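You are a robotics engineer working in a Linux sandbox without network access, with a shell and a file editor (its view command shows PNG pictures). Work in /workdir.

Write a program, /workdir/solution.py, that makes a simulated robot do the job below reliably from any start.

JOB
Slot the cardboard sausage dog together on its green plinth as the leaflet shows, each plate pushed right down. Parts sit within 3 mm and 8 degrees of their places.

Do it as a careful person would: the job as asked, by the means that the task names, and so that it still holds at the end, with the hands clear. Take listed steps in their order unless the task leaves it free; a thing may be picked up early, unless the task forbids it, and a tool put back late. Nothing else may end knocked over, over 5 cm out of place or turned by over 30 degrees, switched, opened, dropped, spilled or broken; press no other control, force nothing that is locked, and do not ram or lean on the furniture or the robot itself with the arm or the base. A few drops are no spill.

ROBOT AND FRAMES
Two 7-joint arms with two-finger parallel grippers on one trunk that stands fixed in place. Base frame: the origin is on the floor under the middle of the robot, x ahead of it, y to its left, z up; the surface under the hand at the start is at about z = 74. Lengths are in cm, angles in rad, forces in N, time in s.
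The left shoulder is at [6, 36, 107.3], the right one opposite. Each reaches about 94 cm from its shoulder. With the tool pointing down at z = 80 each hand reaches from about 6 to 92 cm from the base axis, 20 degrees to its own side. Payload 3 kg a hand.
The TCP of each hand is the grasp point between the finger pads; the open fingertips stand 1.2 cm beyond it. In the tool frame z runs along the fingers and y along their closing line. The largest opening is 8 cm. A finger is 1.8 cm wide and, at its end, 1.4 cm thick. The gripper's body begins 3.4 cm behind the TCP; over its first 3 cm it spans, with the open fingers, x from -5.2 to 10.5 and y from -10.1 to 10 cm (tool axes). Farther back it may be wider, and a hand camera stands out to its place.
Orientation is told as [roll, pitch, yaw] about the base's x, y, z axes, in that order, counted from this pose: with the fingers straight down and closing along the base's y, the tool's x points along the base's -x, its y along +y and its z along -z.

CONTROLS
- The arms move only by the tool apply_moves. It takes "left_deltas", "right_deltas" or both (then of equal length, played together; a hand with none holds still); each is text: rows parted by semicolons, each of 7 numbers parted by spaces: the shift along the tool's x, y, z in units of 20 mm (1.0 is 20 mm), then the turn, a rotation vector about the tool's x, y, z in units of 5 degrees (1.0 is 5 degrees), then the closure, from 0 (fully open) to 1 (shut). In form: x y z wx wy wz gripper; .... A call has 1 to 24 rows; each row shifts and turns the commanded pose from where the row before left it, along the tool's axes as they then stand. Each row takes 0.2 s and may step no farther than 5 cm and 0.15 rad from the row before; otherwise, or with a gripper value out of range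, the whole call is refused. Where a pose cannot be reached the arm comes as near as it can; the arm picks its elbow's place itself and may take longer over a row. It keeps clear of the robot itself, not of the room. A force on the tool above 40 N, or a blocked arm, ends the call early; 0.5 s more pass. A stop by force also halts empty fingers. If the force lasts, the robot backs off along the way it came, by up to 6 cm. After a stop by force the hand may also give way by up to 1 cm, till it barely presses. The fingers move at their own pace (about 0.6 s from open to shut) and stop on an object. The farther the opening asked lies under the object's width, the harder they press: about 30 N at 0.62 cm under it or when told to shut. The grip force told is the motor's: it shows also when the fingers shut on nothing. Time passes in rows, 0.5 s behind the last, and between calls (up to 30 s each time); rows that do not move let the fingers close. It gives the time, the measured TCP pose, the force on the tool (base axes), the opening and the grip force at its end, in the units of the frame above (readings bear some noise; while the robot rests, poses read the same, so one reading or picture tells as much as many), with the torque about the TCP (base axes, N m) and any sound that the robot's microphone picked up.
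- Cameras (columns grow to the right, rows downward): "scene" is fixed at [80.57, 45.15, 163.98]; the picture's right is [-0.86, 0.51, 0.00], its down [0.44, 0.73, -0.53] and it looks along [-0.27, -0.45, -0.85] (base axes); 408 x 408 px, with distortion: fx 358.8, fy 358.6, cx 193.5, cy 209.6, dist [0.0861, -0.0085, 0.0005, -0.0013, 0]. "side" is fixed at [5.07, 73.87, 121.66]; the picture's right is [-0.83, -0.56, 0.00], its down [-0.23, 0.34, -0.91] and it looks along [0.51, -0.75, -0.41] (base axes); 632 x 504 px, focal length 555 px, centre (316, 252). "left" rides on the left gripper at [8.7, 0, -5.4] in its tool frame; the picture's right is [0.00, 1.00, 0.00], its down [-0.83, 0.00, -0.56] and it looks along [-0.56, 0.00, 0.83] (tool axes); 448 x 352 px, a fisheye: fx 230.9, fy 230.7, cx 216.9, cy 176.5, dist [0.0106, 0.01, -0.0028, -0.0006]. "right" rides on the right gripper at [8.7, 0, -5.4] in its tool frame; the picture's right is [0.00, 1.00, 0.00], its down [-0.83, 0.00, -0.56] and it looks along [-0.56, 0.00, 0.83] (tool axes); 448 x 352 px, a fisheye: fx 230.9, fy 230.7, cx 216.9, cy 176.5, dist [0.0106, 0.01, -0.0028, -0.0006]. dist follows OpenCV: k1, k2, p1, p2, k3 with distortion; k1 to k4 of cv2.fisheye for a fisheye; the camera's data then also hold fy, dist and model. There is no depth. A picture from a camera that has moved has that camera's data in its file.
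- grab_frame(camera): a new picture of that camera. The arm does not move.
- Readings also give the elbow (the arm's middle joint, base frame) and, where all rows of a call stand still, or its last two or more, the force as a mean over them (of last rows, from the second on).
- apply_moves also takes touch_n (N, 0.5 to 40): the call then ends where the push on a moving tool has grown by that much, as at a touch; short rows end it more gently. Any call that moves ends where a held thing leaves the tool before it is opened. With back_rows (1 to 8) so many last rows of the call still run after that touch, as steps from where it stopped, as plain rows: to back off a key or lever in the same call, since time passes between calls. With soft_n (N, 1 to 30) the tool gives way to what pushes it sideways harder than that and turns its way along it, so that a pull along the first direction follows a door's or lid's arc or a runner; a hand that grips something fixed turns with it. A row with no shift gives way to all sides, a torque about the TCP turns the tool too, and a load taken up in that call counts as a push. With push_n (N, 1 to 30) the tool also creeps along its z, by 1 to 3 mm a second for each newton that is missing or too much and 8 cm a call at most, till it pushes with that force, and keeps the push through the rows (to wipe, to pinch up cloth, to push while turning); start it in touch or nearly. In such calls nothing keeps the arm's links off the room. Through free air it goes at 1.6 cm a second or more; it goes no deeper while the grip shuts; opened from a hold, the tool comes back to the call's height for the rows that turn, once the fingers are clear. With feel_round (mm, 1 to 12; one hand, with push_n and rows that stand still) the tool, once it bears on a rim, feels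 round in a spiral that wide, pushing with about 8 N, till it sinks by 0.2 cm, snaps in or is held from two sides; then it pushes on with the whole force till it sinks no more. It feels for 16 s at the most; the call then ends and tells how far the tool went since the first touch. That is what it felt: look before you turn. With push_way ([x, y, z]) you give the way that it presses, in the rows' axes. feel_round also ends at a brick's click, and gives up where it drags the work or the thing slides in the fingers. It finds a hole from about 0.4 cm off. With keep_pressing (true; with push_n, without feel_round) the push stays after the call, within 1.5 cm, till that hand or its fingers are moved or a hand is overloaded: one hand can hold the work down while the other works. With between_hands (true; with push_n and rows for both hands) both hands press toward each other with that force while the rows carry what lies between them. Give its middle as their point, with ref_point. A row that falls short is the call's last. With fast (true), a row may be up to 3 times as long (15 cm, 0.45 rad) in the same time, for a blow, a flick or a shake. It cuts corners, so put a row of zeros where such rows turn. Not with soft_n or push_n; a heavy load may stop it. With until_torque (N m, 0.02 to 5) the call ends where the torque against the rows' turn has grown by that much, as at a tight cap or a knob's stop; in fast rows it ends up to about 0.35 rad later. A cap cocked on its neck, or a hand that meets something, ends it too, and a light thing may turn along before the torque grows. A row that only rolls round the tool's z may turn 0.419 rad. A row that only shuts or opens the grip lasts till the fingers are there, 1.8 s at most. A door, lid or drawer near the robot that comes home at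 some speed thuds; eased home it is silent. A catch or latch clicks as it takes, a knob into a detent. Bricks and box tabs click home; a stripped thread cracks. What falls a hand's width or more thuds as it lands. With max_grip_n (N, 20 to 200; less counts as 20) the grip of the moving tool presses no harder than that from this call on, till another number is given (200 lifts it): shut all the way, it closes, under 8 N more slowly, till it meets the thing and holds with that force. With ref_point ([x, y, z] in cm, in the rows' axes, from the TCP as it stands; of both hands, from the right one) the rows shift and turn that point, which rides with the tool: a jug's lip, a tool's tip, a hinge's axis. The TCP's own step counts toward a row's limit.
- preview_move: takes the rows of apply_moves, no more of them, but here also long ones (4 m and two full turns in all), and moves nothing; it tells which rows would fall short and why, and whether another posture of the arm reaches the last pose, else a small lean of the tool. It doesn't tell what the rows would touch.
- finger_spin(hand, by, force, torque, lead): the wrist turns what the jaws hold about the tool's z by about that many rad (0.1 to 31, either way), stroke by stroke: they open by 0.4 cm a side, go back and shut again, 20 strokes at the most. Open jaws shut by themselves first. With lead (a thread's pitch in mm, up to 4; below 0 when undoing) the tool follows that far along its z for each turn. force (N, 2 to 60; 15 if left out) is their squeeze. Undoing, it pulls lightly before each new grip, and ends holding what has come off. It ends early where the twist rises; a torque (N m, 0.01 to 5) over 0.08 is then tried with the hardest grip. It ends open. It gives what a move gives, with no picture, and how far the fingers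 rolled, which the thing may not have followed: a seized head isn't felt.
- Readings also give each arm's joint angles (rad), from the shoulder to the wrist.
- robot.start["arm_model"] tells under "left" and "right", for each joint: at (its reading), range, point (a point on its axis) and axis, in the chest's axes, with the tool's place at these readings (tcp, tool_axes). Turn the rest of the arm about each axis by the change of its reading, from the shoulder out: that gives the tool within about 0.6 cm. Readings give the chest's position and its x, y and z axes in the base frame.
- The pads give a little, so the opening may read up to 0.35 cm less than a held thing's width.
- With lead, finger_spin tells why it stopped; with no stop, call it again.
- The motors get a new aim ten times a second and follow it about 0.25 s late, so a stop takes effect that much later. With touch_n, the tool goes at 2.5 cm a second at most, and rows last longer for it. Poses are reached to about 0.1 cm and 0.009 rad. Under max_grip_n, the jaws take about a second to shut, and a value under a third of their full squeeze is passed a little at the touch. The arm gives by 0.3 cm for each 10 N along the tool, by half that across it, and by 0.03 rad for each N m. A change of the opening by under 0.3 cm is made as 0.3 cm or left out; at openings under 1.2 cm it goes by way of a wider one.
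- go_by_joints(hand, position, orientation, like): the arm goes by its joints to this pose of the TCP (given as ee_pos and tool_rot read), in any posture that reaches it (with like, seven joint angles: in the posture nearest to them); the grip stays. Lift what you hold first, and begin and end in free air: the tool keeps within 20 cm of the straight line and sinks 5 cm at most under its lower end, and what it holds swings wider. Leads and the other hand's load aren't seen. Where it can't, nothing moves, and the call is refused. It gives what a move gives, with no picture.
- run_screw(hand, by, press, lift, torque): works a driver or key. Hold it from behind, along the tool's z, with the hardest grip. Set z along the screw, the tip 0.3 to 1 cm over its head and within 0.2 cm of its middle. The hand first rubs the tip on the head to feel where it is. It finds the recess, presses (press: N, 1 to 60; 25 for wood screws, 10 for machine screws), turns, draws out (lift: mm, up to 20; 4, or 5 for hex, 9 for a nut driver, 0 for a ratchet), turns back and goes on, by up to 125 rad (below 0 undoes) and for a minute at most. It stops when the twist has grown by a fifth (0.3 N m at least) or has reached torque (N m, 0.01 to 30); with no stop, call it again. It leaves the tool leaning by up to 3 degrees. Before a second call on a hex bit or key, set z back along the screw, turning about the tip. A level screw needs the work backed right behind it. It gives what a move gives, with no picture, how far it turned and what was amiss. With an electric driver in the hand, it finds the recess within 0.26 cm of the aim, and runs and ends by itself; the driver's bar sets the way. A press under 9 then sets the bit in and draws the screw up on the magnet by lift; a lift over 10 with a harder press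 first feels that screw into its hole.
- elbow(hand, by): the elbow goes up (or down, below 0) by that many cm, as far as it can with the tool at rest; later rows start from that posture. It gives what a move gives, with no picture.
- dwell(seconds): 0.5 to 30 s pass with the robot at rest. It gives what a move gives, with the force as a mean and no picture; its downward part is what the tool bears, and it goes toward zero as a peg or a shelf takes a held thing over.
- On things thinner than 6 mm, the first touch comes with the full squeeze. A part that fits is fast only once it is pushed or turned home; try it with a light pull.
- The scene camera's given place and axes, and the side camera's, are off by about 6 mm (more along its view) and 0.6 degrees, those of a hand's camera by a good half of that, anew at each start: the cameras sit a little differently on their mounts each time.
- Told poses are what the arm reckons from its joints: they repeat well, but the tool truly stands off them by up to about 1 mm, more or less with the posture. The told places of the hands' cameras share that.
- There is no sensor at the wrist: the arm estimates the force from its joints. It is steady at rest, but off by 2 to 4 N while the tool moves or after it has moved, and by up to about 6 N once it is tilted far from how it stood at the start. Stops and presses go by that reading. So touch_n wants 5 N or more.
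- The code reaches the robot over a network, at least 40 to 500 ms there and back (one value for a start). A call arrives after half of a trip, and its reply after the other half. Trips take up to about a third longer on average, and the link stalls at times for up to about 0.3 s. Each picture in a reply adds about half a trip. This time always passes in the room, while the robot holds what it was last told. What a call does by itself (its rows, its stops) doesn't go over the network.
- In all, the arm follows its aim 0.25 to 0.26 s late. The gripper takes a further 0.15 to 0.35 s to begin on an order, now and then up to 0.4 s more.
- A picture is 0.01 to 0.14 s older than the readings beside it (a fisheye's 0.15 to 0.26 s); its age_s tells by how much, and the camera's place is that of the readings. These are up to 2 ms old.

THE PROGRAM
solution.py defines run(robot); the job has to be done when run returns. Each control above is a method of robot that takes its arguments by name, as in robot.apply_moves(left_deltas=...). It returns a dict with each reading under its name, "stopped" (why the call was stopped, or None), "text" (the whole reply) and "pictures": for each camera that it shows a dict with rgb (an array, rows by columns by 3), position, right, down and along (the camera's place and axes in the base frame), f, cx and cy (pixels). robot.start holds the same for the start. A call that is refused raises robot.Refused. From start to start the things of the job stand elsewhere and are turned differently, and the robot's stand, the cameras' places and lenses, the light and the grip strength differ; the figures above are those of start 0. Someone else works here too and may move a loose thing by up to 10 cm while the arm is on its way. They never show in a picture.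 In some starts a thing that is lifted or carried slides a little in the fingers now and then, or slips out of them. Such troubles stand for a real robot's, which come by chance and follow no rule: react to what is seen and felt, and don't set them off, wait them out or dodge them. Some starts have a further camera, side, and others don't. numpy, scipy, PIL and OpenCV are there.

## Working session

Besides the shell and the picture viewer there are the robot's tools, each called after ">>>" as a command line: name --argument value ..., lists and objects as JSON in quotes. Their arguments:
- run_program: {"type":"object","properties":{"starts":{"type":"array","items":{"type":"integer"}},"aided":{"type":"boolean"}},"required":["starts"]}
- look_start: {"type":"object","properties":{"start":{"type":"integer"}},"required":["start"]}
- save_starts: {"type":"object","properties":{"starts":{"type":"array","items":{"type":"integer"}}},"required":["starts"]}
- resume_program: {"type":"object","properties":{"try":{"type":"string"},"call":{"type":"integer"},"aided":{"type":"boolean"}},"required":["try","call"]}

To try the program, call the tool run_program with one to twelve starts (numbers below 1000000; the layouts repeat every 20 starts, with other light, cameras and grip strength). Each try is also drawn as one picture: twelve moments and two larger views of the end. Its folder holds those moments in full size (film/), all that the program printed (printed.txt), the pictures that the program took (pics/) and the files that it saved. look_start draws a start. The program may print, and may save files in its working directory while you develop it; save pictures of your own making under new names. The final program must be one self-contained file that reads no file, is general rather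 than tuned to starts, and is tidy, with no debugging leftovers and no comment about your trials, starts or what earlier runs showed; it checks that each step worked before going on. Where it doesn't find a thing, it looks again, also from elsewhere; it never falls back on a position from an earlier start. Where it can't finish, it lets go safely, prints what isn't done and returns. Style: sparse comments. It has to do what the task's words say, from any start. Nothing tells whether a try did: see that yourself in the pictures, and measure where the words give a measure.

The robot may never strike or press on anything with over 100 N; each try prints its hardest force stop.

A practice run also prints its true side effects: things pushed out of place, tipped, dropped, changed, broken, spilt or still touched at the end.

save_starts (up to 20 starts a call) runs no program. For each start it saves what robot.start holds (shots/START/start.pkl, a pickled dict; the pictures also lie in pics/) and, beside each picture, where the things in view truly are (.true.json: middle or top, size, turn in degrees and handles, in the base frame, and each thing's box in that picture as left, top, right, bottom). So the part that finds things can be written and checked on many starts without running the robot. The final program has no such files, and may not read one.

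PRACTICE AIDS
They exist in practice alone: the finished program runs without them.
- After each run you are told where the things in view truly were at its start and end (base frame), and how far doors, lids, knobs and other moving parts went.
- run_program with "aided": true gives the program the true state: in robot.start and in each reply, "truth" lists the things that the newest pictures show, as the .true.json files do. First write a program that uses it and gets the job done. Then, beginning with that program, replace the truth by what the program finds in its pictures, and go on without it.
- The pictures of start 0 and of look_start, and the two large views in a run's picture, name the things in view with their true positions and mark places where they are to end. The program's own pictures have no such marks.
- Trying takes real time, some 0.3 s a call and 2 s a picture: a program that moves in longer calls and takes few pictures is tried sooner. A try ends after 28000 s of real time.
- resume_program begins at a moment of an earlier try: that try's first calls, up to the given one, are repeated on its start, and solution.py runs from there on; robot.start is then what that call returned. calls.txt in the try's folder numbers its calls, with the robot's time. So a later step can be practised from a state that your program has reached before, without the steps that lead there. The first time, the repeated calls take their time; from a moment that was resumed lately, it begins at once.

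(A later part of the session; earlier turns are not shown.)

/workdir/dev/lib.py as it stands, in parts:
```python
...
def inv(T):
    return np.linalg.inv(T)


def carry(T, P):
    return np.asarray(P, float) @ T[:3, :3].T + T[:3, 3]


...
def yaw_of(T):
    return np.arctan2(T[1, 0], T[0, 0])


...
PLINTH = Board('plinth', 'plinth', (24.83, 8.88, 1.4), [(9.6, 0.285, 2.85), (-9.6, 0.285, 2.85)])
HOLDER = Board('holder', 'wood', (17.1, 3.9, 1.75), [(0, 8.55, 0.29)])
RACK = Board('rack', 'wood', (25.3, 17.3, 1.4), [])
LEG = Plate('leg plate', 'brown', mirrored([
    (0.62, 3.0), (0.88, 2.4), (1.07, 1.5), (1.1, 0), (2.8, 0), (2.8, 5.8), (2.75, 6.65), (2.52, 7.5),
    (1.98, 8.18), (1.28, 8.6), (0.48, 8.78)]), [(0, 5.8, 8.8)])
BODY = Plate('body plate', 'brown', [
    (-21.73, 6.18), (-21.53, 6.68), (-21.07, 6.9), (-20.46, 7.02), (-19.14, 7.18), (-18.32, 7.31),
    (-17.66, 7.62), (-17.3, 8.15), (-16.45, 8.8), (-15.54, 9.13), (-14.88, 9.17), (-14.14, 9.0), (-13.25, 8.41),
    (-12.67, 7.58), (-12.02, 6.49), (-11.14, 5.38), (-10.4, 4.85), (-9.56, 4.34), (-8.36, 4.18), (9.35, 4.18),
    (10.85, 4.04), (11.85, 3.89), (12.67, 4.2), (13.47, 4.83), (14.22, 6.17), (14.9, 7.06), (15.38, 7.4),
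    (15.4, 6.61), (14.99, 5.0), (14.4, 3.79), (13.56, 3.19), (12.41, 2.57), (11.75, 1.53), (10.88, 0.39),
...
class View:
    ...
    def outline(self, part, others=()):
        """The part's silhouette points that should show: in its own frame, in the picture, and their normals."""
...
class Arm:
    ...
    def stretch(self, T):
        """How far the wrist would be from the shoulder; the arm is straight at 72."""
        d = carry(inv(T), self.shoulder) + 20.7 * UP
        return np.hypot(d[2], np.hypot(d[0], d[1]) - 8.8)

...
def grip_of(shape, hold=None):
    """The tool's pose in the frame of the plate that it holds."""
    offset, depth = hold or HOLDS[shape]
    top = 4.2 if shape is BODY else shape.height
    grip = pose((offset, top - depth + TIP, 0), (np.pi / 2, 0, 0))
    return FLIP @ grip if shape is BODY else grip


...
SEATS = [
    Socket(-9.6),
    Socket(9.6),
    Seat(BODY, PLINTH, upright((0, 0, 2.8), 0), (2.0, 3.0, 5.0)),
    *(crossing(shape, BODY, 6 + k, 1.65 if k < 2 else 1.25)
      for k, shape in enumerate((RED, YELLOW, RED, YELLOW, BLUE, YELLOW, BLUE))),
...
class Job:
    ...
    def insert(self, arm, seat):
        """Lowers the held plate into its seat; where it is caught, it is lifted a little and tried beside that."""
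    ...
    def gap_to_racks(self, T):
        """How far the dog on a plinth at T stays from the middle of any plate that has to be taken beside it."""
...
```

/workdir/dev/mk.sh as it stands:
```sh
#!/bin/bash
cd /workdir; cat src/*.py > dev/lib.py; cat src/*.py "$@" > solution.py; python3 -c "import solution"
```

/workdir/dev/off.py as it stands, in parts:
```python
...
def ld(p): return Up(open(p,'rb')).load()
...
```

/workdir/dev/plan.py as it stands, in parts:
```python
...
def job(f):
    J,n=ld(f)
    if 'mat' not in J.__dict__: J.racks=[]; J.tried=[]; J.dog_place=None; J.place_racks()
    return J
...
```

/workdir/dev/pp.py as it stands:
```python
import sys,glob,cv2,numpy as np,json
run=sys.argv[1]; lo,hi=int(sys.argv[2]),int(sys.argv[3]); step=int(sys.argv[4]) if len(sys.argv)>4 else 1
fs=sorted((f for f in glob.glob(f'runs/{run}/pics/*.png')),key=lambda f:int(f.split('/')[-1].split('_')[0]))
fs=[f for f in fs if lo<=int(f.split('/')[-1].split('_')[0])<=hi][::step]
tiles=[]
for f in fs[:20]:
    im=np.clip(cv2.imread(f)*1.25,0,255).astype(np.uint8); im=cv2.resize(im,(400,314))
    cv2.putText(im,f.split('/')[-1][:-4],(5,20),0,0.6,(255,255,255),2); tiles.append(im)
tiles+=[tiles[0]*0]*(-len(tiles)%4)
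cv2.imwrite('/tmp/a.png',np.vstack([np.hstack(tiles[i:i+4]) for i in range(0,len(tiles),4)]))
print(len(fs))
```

```bash
cd /workdir; ls runs | tail -30; ls runs/044_start503; cat runs/044_start503/log.txt | head -30; cat runs/044_start503/calls.txt | cut -c1-160 | head -40; cat runs/044_start503/printed.txt | head
```

```text
040_start317
040_start318
040_start319
041_start400
041_start402
041_start404
041_start405
041_start406
041_start407
041_start409
041_start410
041_start412
041_start414
041_start416
041_start417
042_start416
043_start400
043_start414
044_start400
044_start404
044_start405
044_start406
044_start407
044_start410
044_start412
044_start414
044_start501
044_start503
044_start508
044_start513
calls.txt
ck_0019.pkl
film
film.png
log.txt
pics
printed.txt
solution.py
v_0002.pkl
v_0004.pkl
v_0006.pkl
v_0008.pkl
v_0010.pkl
v_0012.pkl
v_0014.pkl
v_0016.pkl
v_0018.pkl
[18 23s] cal 0.11 [ 0.12 -0.1  -0.63  0.   -0.   -0.  ] [63.61  6.94 75.97]
[19 26s]    joints left [ 0.02 -0.14 -0.15  2.54 -0.03  0.74 -0.92]
[19 26s] EXC Trouble('the plinth is not where it was seen') Traceback (most recent call last):
  File "solution.py", line 2125, in run
    J.survey()
    ~~~~~~~~^^
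  File "solution.py", line 1183, in survey
    raise Trouble('the plinth is not where it was seen')
<run_path>.Trouble: the plinth is not where it was seen

[19 26s] checkpoint 0
1 1.4 s apply_moves
2 1.6 s grab_frame
3 3.3 s apply_moves
4 3.5 s grab_frame
5 5.6 s apply_moves
6 5.8 s grab_frame
7 7.7 s apply_moves
8 7.9 s grab_frame
9 10.1 s apply_moves
10 10.3 s grab_frame
11 13.8 s apply_moves
12 14.0 s grab_frame
13 16.2 s apply_moves
14 16.4 s grab_frame
15 19.9 s apply_moves
16 20.1 s grab_frame
17 22.7 s apply_moves
18 22.9 s grab_frame
19 26.4 s apply_moves
Trouble('the plinth is not where it was seen') 0 19 26 drops 0
```

```bash
cd /workdir; cat dev/t_plinth.py; cat dev/plan.py | head -60; cat dev/cover3.py; cat dev/ed.py; sed -n 1,140p src/a_shapes.py
```

```text
CASES={(64.2,1.5):(RED,-3,3.0),(61.5,7.3):(RED,2,2.6),(70.6,5.3):(RED,0,3.2),(61.0,-4.3):(BLUE,-2,-2.8),
       (60.8,9.2):(BLUE,3,3.0),(69.3,-1.3):(RED,3,-2.4),(64.8,9.7):(RED,1,1.0),(67.4,8.5):(BLUE,0,3.0)}
def plant(J,shape,x,y):
    part=min((p for p in J.waiting if p.shape is shape),key=lambda p:p.p[1]); arm=J.right
    J.take(arm,part); spot=carry(J.plinth.T,(x,y,0)); options=[]
    for side in (1,-1):
        tool=tool_down((0,0,0),0); normal=side*(tool@part.held)[:3,2]
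        fall=turn_onto(normal,UP); tilt=0.6*fall/np.linalg.norm(fall); tool=pose(turn=tilt)@tool
        hull=carry(tool@part.held,part.shape.hull)
        lying=Part(part.shape,about(hull[hull[:,2].argmin()],fall-tilt)@tool@part.held); origin=lying.centre
        while clearance(tool,8,grid(range(-12,13),range(-12,13),origin[2]-0.6),9)<0.15: origin[2]-=0.2
        for a in (0,np.pi):
            W=flat(spot+0.7*UP,yaw_of(J.plinth.T)+np.pi/2+a)@pose(-origin)
            options.append((min(clearance(W@tool,3.5,J.obstacles()),1)-arm.strain(W@tool)-0.01*arm.stretch(W@tool),W@tool))
    options.sort(key=lambda o:-o[0])
    goal=next((o[1] for o in options if arm.can_reach(*run_in(o[1]),o[1])),options[0][1])
    J.approach(arm,goal,5); arm.move(goal,stride=0.5,touch_n=6); arm.set_opening(3.4)
    arm.go(arm.aim@pose(-3*UP),stride=0.7); J.back_out(arm); arm.look(); J.tried.clear()
    for t in PX.truth:
        if shape.name in t['name']: note('planted?',carry(inv(J.plinth.T),t['centre']),t['tilt'])
def run(robot):
    J=begin(robot); g=globals(); g['print']=lambda *a,**k: None
    try:
        J.survey()
        case=next((v for k,v in CASES.items() if np.linalg.norm(J.plinth.p[:2]-k)<0.6),None)
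        if case:
            plant(J,*case); g['UNTIL']=6 if case[0] is RED else 10; CH['most']=5
        else:
            CH['rng']=np.random.default_rng(int(abs(np.sum(robot.start['left_joint angles']))*1e4)+7)
            CH.update(p={None:0.25,BODY:0.5,LEG:0.3},max=2,stop=True,most=4)
        r='DONE' if J.build() else 'GAVE UP'
        J.withdraw(); J.left.look()
    except BaseException as e:
        r=repr(e)[:150]; note('EXC',repr(e),'' if isinstance(e,Enough) else traceback.format_exc()[-900:]); g['UNTIL']=99; checkpoint(J)
    builtins.print(r,len(J.dog),PX.n,round(PX.t),'drops',CH['n'])
import sys; sys.path.insert(0,'/workdir/dev')
from off import *
np.set_printoptions(precision=2)
lib.truth=lambda *a:0
class Go(Exception): pass
def stop(*a,**k): raise Go()
Arm.can_reach=lambda a,*g: all(a.strain(T)<=7 for T in g)
Job.make_way=lambda *a:0; Job.approach=stop; Job.slide_dog=stop
def job(f):
    J,n=ld(f)
    if 'mat' not in J.__dict__: J.racks=[]; J.tried=[]; J.dog_place=None; J.place_racks()
    return J
if __name__=='__main__':
  for a in sys.argv[1:]:
    run,n=a.split(':'); f=sorted(glob.glob(f'runs/{run}/ck_*.pkl'))[-1] if not n else f'runs/{run}/ck_{int(n):04d}.pkl'
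    J=job(f)
    for p in [p for p in J.waiting if p.stray]:
        t=time.time(); print('==',run,f[-8:-4],'dog',len(J.dog),p.shape.name,'in plinth',carry(inv(J.plinth.T),p.centre),'n',p.normal)
        try:
            g=J.best_grip(p)
            if g: J.pick_up(p,*g)
            else: print('no way',J.step_aside(p) or J.nudge(p))
        except Go: print('   %.1fs'%(time.time()-t))
import sys; sys.path.insert(0,'/workdir/dev')
from plan import *
lib.note=lambda *a:0
seed=int(sys.argv[1]); rng=np.random.default_rng(seed)
runs=[r for r in sorted(glob.glob('runs/040_*')) if len(glob.glob(r+'/ck_*'))>10]
def slide(J,T,lag=0): J.last=(T[:3,3]-J.plinth.p,np.degrees(wrap(yaw_of(T)-yaw_of(J.plinth.T)))); J.relocate(J.plinth,T)
Job.slide_dog=slide; Job.look_again=lambda *a:0
for i in range(200):
    run=runs[(i*2+seed)%len(runs)]; cks=sorted(glob.glob(f'{run}/ck_*.pkl'))
    J=job(cks[int(rng.integers(3,10))]); J.misses=0
    if not 3<=len(J.dog)<=9 or any(p.stray for p in J.waiting) or J.missing or J.left.load or J.right.load: continue
    seat=SEATS[len(J.dog)]; p=next(p for p in J.waiting if p.shape is seat.shape)
    J.waiting.remove(p); pts=np.vstack([q.skin for q in J.plates]); tree=cKDTree(pts)
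    for _ in range(300):
        c=carry(J.plinth.T,(rng.uniform(-9,9),rng.uniform(-1.2,2),0.2))
        T=flat(c,rng.uniform(0,6.28))@pose(-p.shape.centre); q=Part(p.shape,T,stray=True)
        if tree.query(carry(T,p.shape.face[::3]))[0].min()>0.35: break
    J.waiting.append(q); t=time.time(); out=[run[-3:],len(J.dog),'x %.0f yaw %.0f'%(J.plinth.p[0],np.degrees(yaw_of(J.plinth.T))),carry(inv(J.plinth.T),c)[:2]]
    for step in range(5):
        g=J.best_grip(q)
        if g: out.append(f'GRIP {g[0].side} {np.arccos(min(1,-g[2][2,2])):.2f} strain {g[0].strain(g[2]):.1f}'); break
        if J.step_aside(q): out.append(f'turn {J.last[0][:2]} {J.last[1]:.0f}'); continue
        for shift,path in J.pushes_on(q):
            if min(max(a.strain(T) for T in path) for a in J.arms)<7: break
        else: out.append('NONE'); break
        q.T=shifted(q.T,shift); out.append(f'nudge->{carry(inv(J.plinth.T),q.centre)[:2]}')
    print(*out,'%.0fs'%(time.time()-t),flush=True)
A,B,C,D,E=[f'/workdir/src/{n}.py' for n in ('a_shapes','b_vision','c_find','d_arm','e_job')]
H='/workdir/dev/harness.py'
def sub(f,a,b):
    s=open(f).read(); assert s.count(a)==1,(f,a[:60],s.count(a)); open(f,'w').write(s.replace(a,b))
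def between(f,a,b,new):
    s=open(f).read(); assert s.count(a)==1,(a,s.count(a)); i=s.index(a); j=s.index(b,i); open(f,'w').write(s[:i]+new+s[j:])
"""Slots the cardboard sausage dog together on its plinth. Lengths in cm, angles in rad."""
from contextlib import suppress
from itertools import combinations, product

import cv2
import numpy as np
from scipy.ndimage import gaussian_filter1d
from scipy.optimize import least_squares
from scipy.spatial import cKDTree
from scipy.spatial.transform import Rotation

UP = np.array([0.0, 0.0, 1.0])
THICK = 0.4
SLOT = 0.46
TIP = 1.25


class Trouble(Exception):
    """A step that did not work, and the place that needs another look."""

    def __init__(self, message, place=None):
        super().__init__(message)
        self.place = place


# ---------------------------------------------------------------- poses

def pose(p=(0, 0, 0), turn=(0, 0, 0)):
    T = np.eye(4)
    T[:3, :3] = Rotation.from_rotvec(turn).as_matrix()
    T[:3, 3] = p
    return T


def inv(T):
    return np.linalg.inv(T)


def carry(T, P):
    return np.asarray(P, float) @ T[:3, :3].T + T[:3, 3]


def turn_of(T):
    return Rotation.from_matrix(T[:3, :3]).as_rotvec()


def yaw_of(T):
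    return np.arctan2(T[1, 0], T[0, 0])


def heading(tool):
    """A tool's turn about the vertical, however far it leans."""
    _, _, z, w = Rotation.from_matrix(tool[:3, :3] * (-1, 1, -1)).as_quat()
    return 2 * np.arctan2(z, w)


def raised(T, dz):
    return pose(dz * UP) @ T


def flat(p, yaw):
    return pose(p, yaw * UP)


def upright(p, yaw):
    """A standing plate: x along its width, y up, z through it, origin in the middle of its foot."""
    return flat(p, yaw) @ pose(turn=(np.pi / 2, 0, 0))


def tool_down(p, yaw):
    return flat(p, yaw) @ np.diag([-1.0, 1.0, -1.0, 1.0])


def levelled(T):
    return upright(T[:3, 3], yaw_of(T))


def shifted(T, d):
    return pose(d) @ T


def about(p, turn):
    return pose(p, turn) @ pose(-np.asarray(p, float))


def turn_onto(a, b):
    """The shortest turn that brings the direction a onto b."""
    axis = np.cross(a, b)
    size = np.linalg.norm(axis) + 1e-9
    return axis / size * np.arctan2(size, a @ b)


def turned(T, yaw):
    return about(T[:3, 3], yaw * UP) @ T


def slid(T, shift, yaw, steps=10):
    """The poses on the way as something slides over the table and turns."""
    return [turned(shifted(T, k * np.asarray(shift)), k * yaw) for k in np.arange(1, steps + 1) / steps]


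def grid(xs, ys, z=0.0):
    return np.array([(x, y, z) for x in xs for y in ys], float)


def wrap(a):
    return (a + np.pi) % (2 * np.pi) - np.pi


# ---------------------------------------------------------------- the kit

# log(R/G), log(B/G) and log brightness against the blue mat, and their spreads
COLOURS = {
    'plinth': ((-0.15, -0.67, -0.2), (0.13, 0.22, 0.7)),
    'wood': ((0.37, -0.47, 0.2), (0.13, 0.22, 0.6)),
    'brown': ((0.66, -0.8, -0.7), (0.14, 0.25, 0.55)),
    'red': ((1.35, -0.42, -0.85), (0.3, 0.25, 0.6)),
    'yellow': ((0.4, -1.75, -0.45), (0.16, 0.5, 0.6)),
    'blue': ((-0.25, 0.38, -0.7), (0.16, 0.15, 0.5)),
    'green': ((-0.42, -0.85, -0.9), (0.18, 0.28, 0.55)),
    'dark': ((0.45, -0.42, -1.4), (0.13, 0.2, 0.42)),
    'black': ((0.26, -0.25, -1.65), (0.11, 0.18, 0.45)),
    'cream': ((0.31, -0.45, -0.2), (0.09, 0.14, 0.5)),
}


class Plate:
    """A plate's shape: a clockwise outline and slots given as (x, y of the end, y of the mouth)."""
    RES = 0.02

    def __init__(self, name, colour, outline, slots):
        self.name, self.colour, self.slots = name, colour, slots
        self.outline = outline = np.array(outline, float)
        self.low = outline.min(0) - 0.1
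        self.height = outline[:, 1].max()
        size = ((outline.max(0) + 0.1 - self.low) / self.RES).astype(int)
        self.mask = np.zeros(size[::-1], np.uint8)
        cv2.fillPoly(self.mask, [self.cell(outline)], 1)
        for x, end, mouth in slots:
            far = mouth + 3 * np.sign(mouth - end)
```

```bash
cd /workdir; grep -l "not where it was seen" runs/*/log.txt runs/*/printed.txt 2>/dev/null; echo; grep -h "not where it stood" runs/*/log.txt runs/*/printed.txt 2>/dev/null | cut -c1-100 | sort | uniq -c | sort -rn | head -20; python3 dev/pp.py 044_start503 2 18 2
```

```text
runs/044_start503/log.txt
runs/044_start503/printed.txt

      1 [998 2018s] SETBACK the leg plate is not where it stood [65.85 -2.95 75.98]
      1 [665 1513s] SETBACK the leg plate is not where it stood [58.76 14.47 74.97]
      1 [408 688s] SETBACK the dog is not where it stood [64.24  3.82 76.03]
      1 [392 656s] SETBACK the dog is not where it stood [64.24  3.84 76.03]
      1 [376 623s] SETBACK the dog is not where it stood [64.24  3.82 76.03]
      1 [360 591s] SETBACK the dog is not where it stood [64.22  3.87 76.03]
      1 [334 600s] SETBACK the head plate is not where it stood [70.06 29.7  74.96]
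      1 [123 215s] SETBACK the leg plate is not where it stood [62.49 17.34 75.07]
      1 Setback: the collar is not where it stood
4
```

View /tmp/a.png

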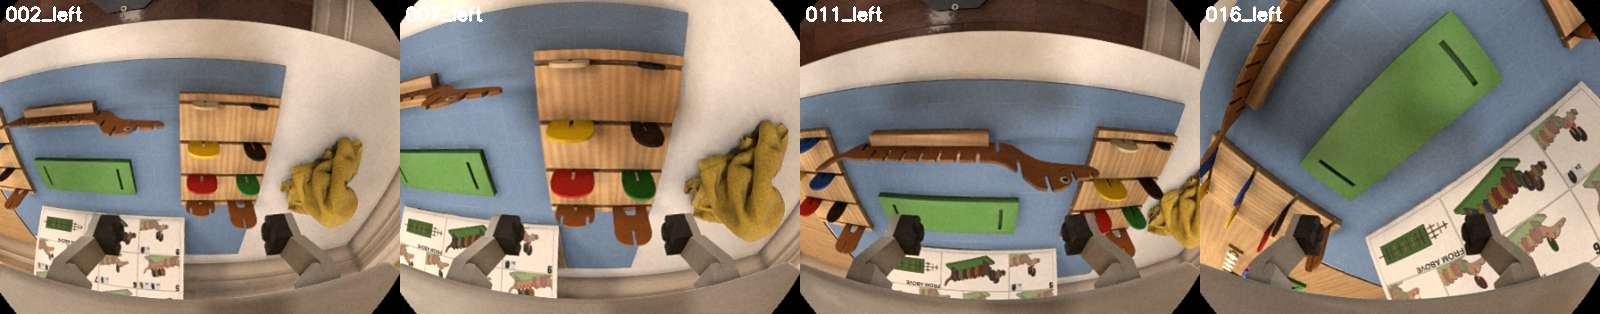

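View /workdir/runs/044_start503/film.png

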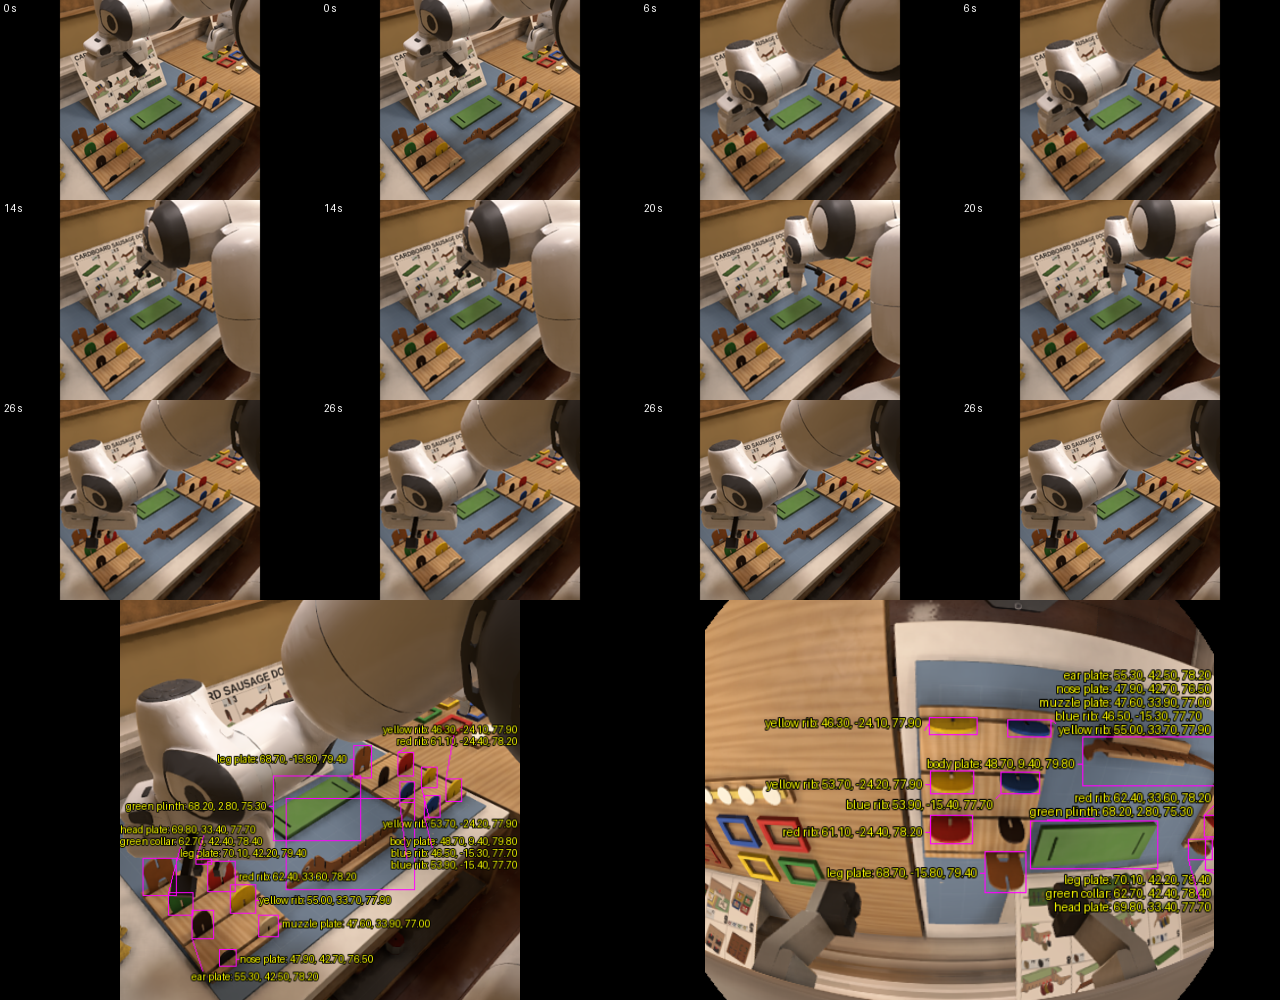

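```bash
cd /workdir; dev/mk.sh; cat dev/off.py | head -30; cat > /tmp/q.py <<'E'
import sys; sys.path.insert(0,'/workdir/dev')
from plan import *
import pickle
seen=set()
for r in sorted(glob.glob('runs/0[234]*')):
    k=int(r.split('start')[1])%20
    cks=sorted(glob.glob(r+'/ck_*'))
    if k in seen or not cks or int(cks[0][-8:-4])>45: continue
    try: J=job(cks[0])
    except Exception as e: continue
    if len(J.waiting)<16 or J.mat is None: continue
    seen.add(k)
    P=inv(J.mat)@J.plinth.T; Hh=inv(J.mat)@J.holder.T
    st=[a.stretch(J.plinth.T@s.place@grip_of(s.shape)) for a,s in zip(J.arms,SEATS)]
    print(k,r[5:],'mat',J.mat[:2,3],'%.1f'%np.degrees(yaw_of(J.mat)),'plinth',P[:2,3],'%.1f'%np.degrees(yaw_of(P)),'holder',Hh[:2,3],'gap %.1f'%J.gap_to_racks(J.plinth.T),np.array(st),'racks',carry(inv(J.mat),J.racks[0].p)[:2])
print(PLINTH.size,HOLDER.size,RACK.size,LEG.height,BODY.height,BODY.outline.min(0),BODY.outline.max(0),LEG.outline.max(0))
E
python3 /tmp/q.py; python3 - <<'E'
import sys; sys.path.insert(0,'/workdir/dev')
from off import *
for n in (2,6,8,10,12,14,18):
    d=ld(f'runs/044_start503/v_{n:04d}.pkl')
    print(n,d['tool'][:3,3],[(t['centre'],t['yaw']) for t in d['truth'] if 'plinth' in t['name']])
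E
```

```text
import json,sys,glob,os,pickle
sys.path.insert(0,'/workdir/dev')
from lib import *
from PIL import Image
np.set_printoptions(precision=3,suppress=True,linewidth=200)
import zlib,lib,time
lib.note=print
SHAPES={s.name:s for s in (*KIT,PLINTH,HOLDER,RACK)}
def Obj(n): return object.__new__(getattr(lib,n))
class Up(pickle.Unpickler):
    def persistent_load(s,n): return None if n=='robot' else {} if n=='reply' else SEATS[int(n[4:])] if n[:4]=='seat' else SHAPES[n]
    def find_class(s,m,n): return Obj if n=='Obj' else super().find_class(m,n)
def ld(p): return Up(open(p,'rb')).load()
def load(run,n,cam=None):
    d=ld(f'{run}/v_{n:04d}.pkl'); d['pic']['rgb']=np.frombuffer(zlib.decompress(d['rgb']),np.uint8).reshape(352,448,3)
    v=View(d['pic'],cam or d['camera'],d['tool'],d['opening']); v.truth=d['truth']; v.side=d['side']; v.extra=d
    return v
def overlay(v,parts,others=(),S=4,box=None,extra=None,margin=15,reach=2):
    im=cv2.resize(np.clip(v.rgb*1.4,0,255).astype(np.uint8),None,fx=S,fy=S,interpolation=cv2.INTER_CUBIC); al=[]
    for p in parts:
        P,uv,n=v.outline(p,others); al.append(uv)
        for q in uv: cv2.circle(im,tuple(((q+.5)*S-.5).round().astype(int).tolist()),1,(255,255,255),-1)
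        m=v.match(p,others,reach)
        for q in m[1]: cv2.circle(im,tuple(((q+.5)*S-.5).round().astype(int).tolist()),1,(255,0,255),-1)
    if extra is not None:
        al.append(extra)
        for q in extra: cv2.circle(im,tuple(((q+.5)*S-.5).round().astype(int).tolist()),1,(0,255,255),-1)
    if box is None:
        a=np.vstack(al); box=(*np.maximum(a.min(0)-margin,0).astype(int),*(a.max(0)+margin).astype(int))
    return im[box[1]*S:box[3]*S,box[0]*S:box[2]*S]
1 020_start1 mat [57.97  5.61] -3.4 plinth [ 5.34 -1.99] -89.9 holder [-9.68 -2.98] gap 4.9 [53.57 55.34] racks [ 0.08 28.98]
10 020_start10 mat [62.28  3.95] 4.7 plinth [ 6.62 -5.81] -108.2 holder [-9.48 -3.05] gap 4.0 [62.69 57.54] racks [-0.29 29.01]
11 020_start11 mat [61.43  5.79] 4.2 plinth [ 3.15 -0.05] -102.7 holder [-9.53 -2.97] gap 3.4 [54.81 57.14] racks [-0.07 28.99]
15 020_start15 mat [61.34 15.87] -0.6 plinth [ 5.41 -2.01] -89.5 holder [-9.57 -3.08] gap 5.0 [53.44 64.16] racks [-0.27 29.04]
2 020_start2 mat [55.81 10.35] -3.7 plinth [ 5.45 -1.97] -89.7 holder [-9.58 -3.04] gap 4.8 [50.04 55.92] racks [-0.09 28.99]
3 020_start3 mat [58.33  9.03] -1.4 plinth [ 5.35 -2.01] -89.8 holder [-9.68 -3.02] gap 4.8 [52.4  57.75] racks [ 0.04 28.96]
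4 020_start4 mat [56.83  4.18] -0.8 plinth [4.56 3.17] -99.4 holder [-9.54 -3.01] gap 0.1 [51.72 54.9 ] racks [-0.13 29.06]
6 020_start6 mat [55.22  0.71] 1.6 plinth [ 5.6  -5.17] -53.6 holder [-9.54 -3.11] gap 7.3 [50.39 56.87] racks [-0.33 28.97]
7 020_start7 mat [55.43 11.54] -2.6 plinth [ 5.49 -1.98] -89.8 holder [-9.49 -3.04] gap 4.9 [49.23 56.46] racks [-0.2 29. ]
8 020_start8 mat [60.44 -0.7 ] -2.3 plinth [ 5.5  -1.97] -89.7 holder [-9.52 -3.07] gap 4.9 [58.32 55.41] racks [-0.21 29.  ]
9 020_start9 mat [62.15 15.63] 2.7 plinth [ 5.3  -1.98] -89.4 holder [-9.85 -3.07] gap 4.8 [53.65 65.39] racks [ 0.03 28.94]
0 025_start0 mat [58.8   3.46] 0.3 plinth [ 5.32 -1.99] -89.8 holder [-9.69 -3.01] gap 4.8 [54.55 55.94] racks [ 0.05 28.96]
12 025_start12 mat [61.   10.87] 0.3 plinth [ 3.89 -1.16] -80.3 holder [-9.57 -3.02] gap 4.4 [51.07 61.94] racks [-0.19 29.01]
14 025_start14 mat [60.73  8.08] 1.3 plinth [6.72 0.31] -87.7 holder [-9.64 -2.96] gap 2.6 [54.81 62.59] racks [ 0.02 28.96]
16 025_start16 mat [57.85 -1.93] 2.7 plinth [ 5.32 -2.  ] -90.0 holder [-9.62 -2.97] gap 4.9 [55.67 53.42] racks [ 0.01 28.98]
5 025_start5 mat [65.16  7.28] 0.8 plinth [ 5.41 -1.99] -89.8 holder [-9.56 -3.02] gap 4.9 [59.17 63.53] racks [-0.13 29.03]
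13 026_start113 mat [63.46  6.26] -4.6 plinth [6.06 3.5 ] -69.1 holder [-9.65 -2.96] gap 0.8 [54.96 66.98] racks [ 0.23 29.01]
17 040_start317 mat [54.27  7.07] -0.4 plinth [ 5.47 -1.97] -89.8 holder [-9.47 -3.02] gap 4.9 [49.25 53.62] racks [-0.16 29.04]
18 040_start318 mat [67.8  10.97] -1.7 plinth [3.47 1.05] -104.5 holder [-9.53 -2.92] gap 2.6 [60.95 64.97] racks [ 0.06 29.03]
19 040_start319 mat [56.83 16.32] -2.8 plinth [ 5.38 -2.09] -89.9 holder [-9.51 -3.01] gap 5.0 [49.31 60.14] racks [-0.01 29.07]
[24.83  8.88  1.4 ] [17.1   3.9   1.75] [25.3 17.3  1.4] 8.78 9.17 [-21.73   0.  ] [15.4   9.17] [2.8  8.78]
2 [ 45.99  31.95 101.79] [([63.6, 6.9, 75.3], -91.0)]
6 [53.8  36.31 93.33] [([63.6, 6.9, 75.3], -91.0)]
8 [39.7  36.3  93.33] [([63.6, 6.9, 75.3], -91.0)]
10 [43.99 15.31 93.31] [([63.6, 6.9, 75.3], -91.0)]
12 [63.77  7.32 93.35] [([63.6, 6.9, 75.3], -91.0)]
14 [63.74  7.29 90.3 ] [([63.6, 6.9, 75.3], -91.0)]
18 [57.73  7.29 83.34] [([68.2, 2.8, 75.3], -90.0)]
```

```bash
cd /workdir; for k in 406 404; do echo == $k; grep -v "cand\|fits\|likely\|joints" runs/044_start$k/log.txt | tail -42 | cut -c1-230; done
```

```text
== 406
[196 356s]   press -0.04 [-1.9  0.1  5. ]
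[197 358s]   final yellow rib [-0.05 -0.02  0.02] dyaw -0.2 tilt 0
[197 358s] checkpoint 7
[201 364s] take right blue rib 0.99 [ 0.02  0.06 -0.08] [0.3  0.19 0.01]
[201 364s]   true-est blue rib [-0.04 -0.07  0.08] dyaw -0.6 tilt 0
[208 379s]   measure body plate 0.96 [ 0.02 -0.01 -0.  ] [-0.02  0.02  0.09]
[213 384s]     held true-est [-0.08 -0.02  0.04] tilt 0 minus host [-0.08  0.06  0.05]
[214 387s]     sink 1.28 of 1.25 (2.75, 2.0, 4.75) [0.2 0.6 0.7]
[218 393s]   press 0.0 [0.6 0.3 6.1]
[219 394s]   final blue rib [-0.05 -0.02  0.03] dyaw -0.2 tilt 0
[219 394s] checkpoint 8
[224 403s] take left yellow rib 0.94 [ 0.04 -0.09  0.08] [ 0.29  0.24 -0.02]
[224 403s]   true-est yellow rib [-0.02  0.04  0.08] dyaw -0.4 tilt 0
[231 420s]   measure body plate 0.92 [0.   0.04 0.04] [-0.18 -0.16 -0.03]
[235 424s]     held true-est [0.02 0.02 0.12] tilt 0 minus host [0.02 0.09 0.17]
[236 427s]     sink 1.32 of 1.25 (2.95, 2.0, 4.95) [-0.3 -2.1  0.1]
[240 433s]   press -0.05 [-0.1 -0.3  5.2]
[241 434s]   final yellow rib [-0. -0. -0.] dyaw -0.0 tilt 0
[241 434s] checkpoint 9
[241 434s] SETBACK no blue rib is to be had None
[241 434s] checkpoint 9
[251 453s] found blue rib [57.64 -4.46 76.27] [-0.62  0.79 -0.05] [-0.03  0.04  1.  ]
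[251 453s]   true-est blue rib [-0.04 -0.04 -0.07] dyaw -0.0 tilt 90
[252 462s] unwind left [-2.02  0.47  1.88  2.51 -0.59  0.87 -0.5 ]
[253 467s] unwound [ 0.45 -0.18 -0.59  2.54 -0.14  0.76 -0.83] None [50.1  41.97 96.67]
[257 474s] rescue right blue rib 0.73 [57.62 -4.48 76.28] [-0.65  0.76 -0.01] [-0.02 -0.    1.  ]
[257 474s]   true-est blue rib [-0.02 -0.02 -0.08] dyaw -2.9 tilt 90
[257 474s]    options 38 ways 7
[259 478s]   grip left blue rib edges [56.   -5.89 77.55] [ 0.52  0.45 -0.73] 3.86 6.6 [-4.33 -2.5   0.  ]
[265 491s]   down 0.07 None
[268 498s] SETBACK the fingers missed the blue rib [59.39 -6.52 76.31]
[268 498s] checkpoint 9
[269 501s] SETBACK the left arm was stopped: left hand out of reach, approached as far as the arm can: row 10 (row 10: the arm wo None
[269 501s] checkpoint 9
[271 502s] SETBACK the left arm was stopped: left hand out of reach, approached as far as the arm can: row 1 (row 1: the arm woul None
[271 502s] checkpoint 9
[273 504s] SETBACK the left arm was stopped: left hand out of reach, approached as far as the arm can: row 1 (row 1: the arm woul None
[273 504s] checkpoint 9
[275 506s] SETBACK the left arm was stopped: left hand out of reach, approached as far as the arm can: row 1 (row 1: the arm woul None
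[275 506s] checkpoint 9
[275 506s] EXC Enough('stuck') 
[275 506s] checkpoint 9
== 404
[253 501s] nudge left red rib [59.68  8.31 76.12] [0.39 1.45 0.  ] [57.59  2.41 77.53] [ 0.56  0.56 -0.61] 3.93
[258 523s]   nudged False 0 [ 0.04  0.   -0.05] None [ 0.4 -0.9  5.8]
[269 544s]    follow plinth [0.83 0.8 ] [ 0.02  0.01 -0.02] [-0.    0.12  0.01]
[269 544s]    follow holder [0.96 0.93] [-0.11  0.02  0.02] [-0.    0.01  0.08]
[269 544s] found red rib [59.89  8.59 76.15] [ 0.3  -0.95 -0.  ] [-0.  0. -1.]
[269 544s]   true-est red rib [0.11 0.01 0.05] dyaw -0.7 tilt 90
[274 559s] rescue left red rib 0.87 [59.89  8.57 76.17] [ 0.29 -0.96 -0.01] [-0.01  0.   -1.  ]
[274 559s]   true-est red rib [0.11 0.03 0.03] dyaw 0.0 tilt 90
[274 559s]    options 3 ways 12
[275 559s] nudge left red rib [59.89  8.57 76.17] [1.06 1.06 0.  ] [55.48  4.16 77.53] [ 0.56  0.56 -0.61] 3.93
[280 582s]   nudged False 0 [-0.01  0.02 -0.14] None [ 1.8 -2.   4.7]
[291 603s]    follow plinth [0.83 0.8 ] [ 0.01  0.11 -0.  ] [-0.02  0.08  0.15]
[291 603s]    follow holder [0.96 0.93] [ 0.06 -0.04 -0.  ] [ 0.   -0.01 -0.14]
[291 603s] found red rib [59.98  8.7  76.19] [ 0.3  -0.95 -0.01] [ 0.    0.01 -1.  ]
[291 603s]   true-est red rib [ 0.12 -0.    0.01] dyaw 0.4 tilt 90
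[292 614s]    resync left [ 0.06 -0.09 -0.26]
[295 617s] rescue left red rib 0.85 [60.04  8.67 76.1 ] [ 0.28 -0.96  0.01] [-0.   -0.01 -1.  ]
[295 617s]   true-est red rib [0.06 0.03 0.1 ] dyaw 1.5 tilt 90
[295 617s]    options 2 ways 12
[296 617s]   grip left red rib edges [61.61 10.34 77.35] [-0.55 -0.58 -0.61] 0.81 7.88 [1.5 2.6 0. ]
[304 633s]   down -0.2 None
[307 641s] SETBACK the fingers missed the red rib [59.13 11.74 76.08]
[307 641s] checkpoint 5
[318 664s]    follow plinth [0.82 0.79] [-0.    0.02  0.01] [-0.02  0.13  0.04]
[318 664s]    follow holder [0.96 0.93] [0.04 0.01 0.01] [ 0.   -0.01  0.  ]
[318 664s]    present? red rib 0.17
[318 664s] found red rib [58.65  7.37 76.19] [-0.23 -0.97 -0.03] [ 0.01  0.03 -1.  ]
[318 664s]   true-est red rib [ 0.05 -0.07  0.01] dyaw 0.4 tilt 90
[322 679s] rescue left red rib 0.8 [58.64  7.37 76.19] [-0.27 -0.96 -0.02] [-0.    0.02 -1.  ]
[322 679s]   true-est red rib [ 0.06 -0.07  0.01] dyaw 2.7 tilt 90
[322 679s]    options 2 ways 8
[323 679s]   grip left red rib edges [57.21  4.74 77.4 ] [ 0.41  0.68 -0.61] 4.18 7.24 [-2.5  -4.33  0.  ]
[325 688s]    resync left [-0.19 -0.22 -0.26]
[327 691s]   down -0.02 None
[330 698s] SETBACK the fingers missed the red rib [59.51 10.45 76.25]
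[330 698s] checkpoint 5
[331 700s] SETBACK the left arm was stopped: left hand out of reach, approached as far as the arm can: row 9 (row 9: the arm woul None
[331 700s] checkpoint 5
[333 702s] SETBACK the left arm was stopped: left hand out of reach, approached as far as the arm can: row 1 (row 1: the arm woul None
[333 702s] checkpoint 5
[333 702s] EXC Enough('stuck') 
[333 702s] checkpoint 5
```

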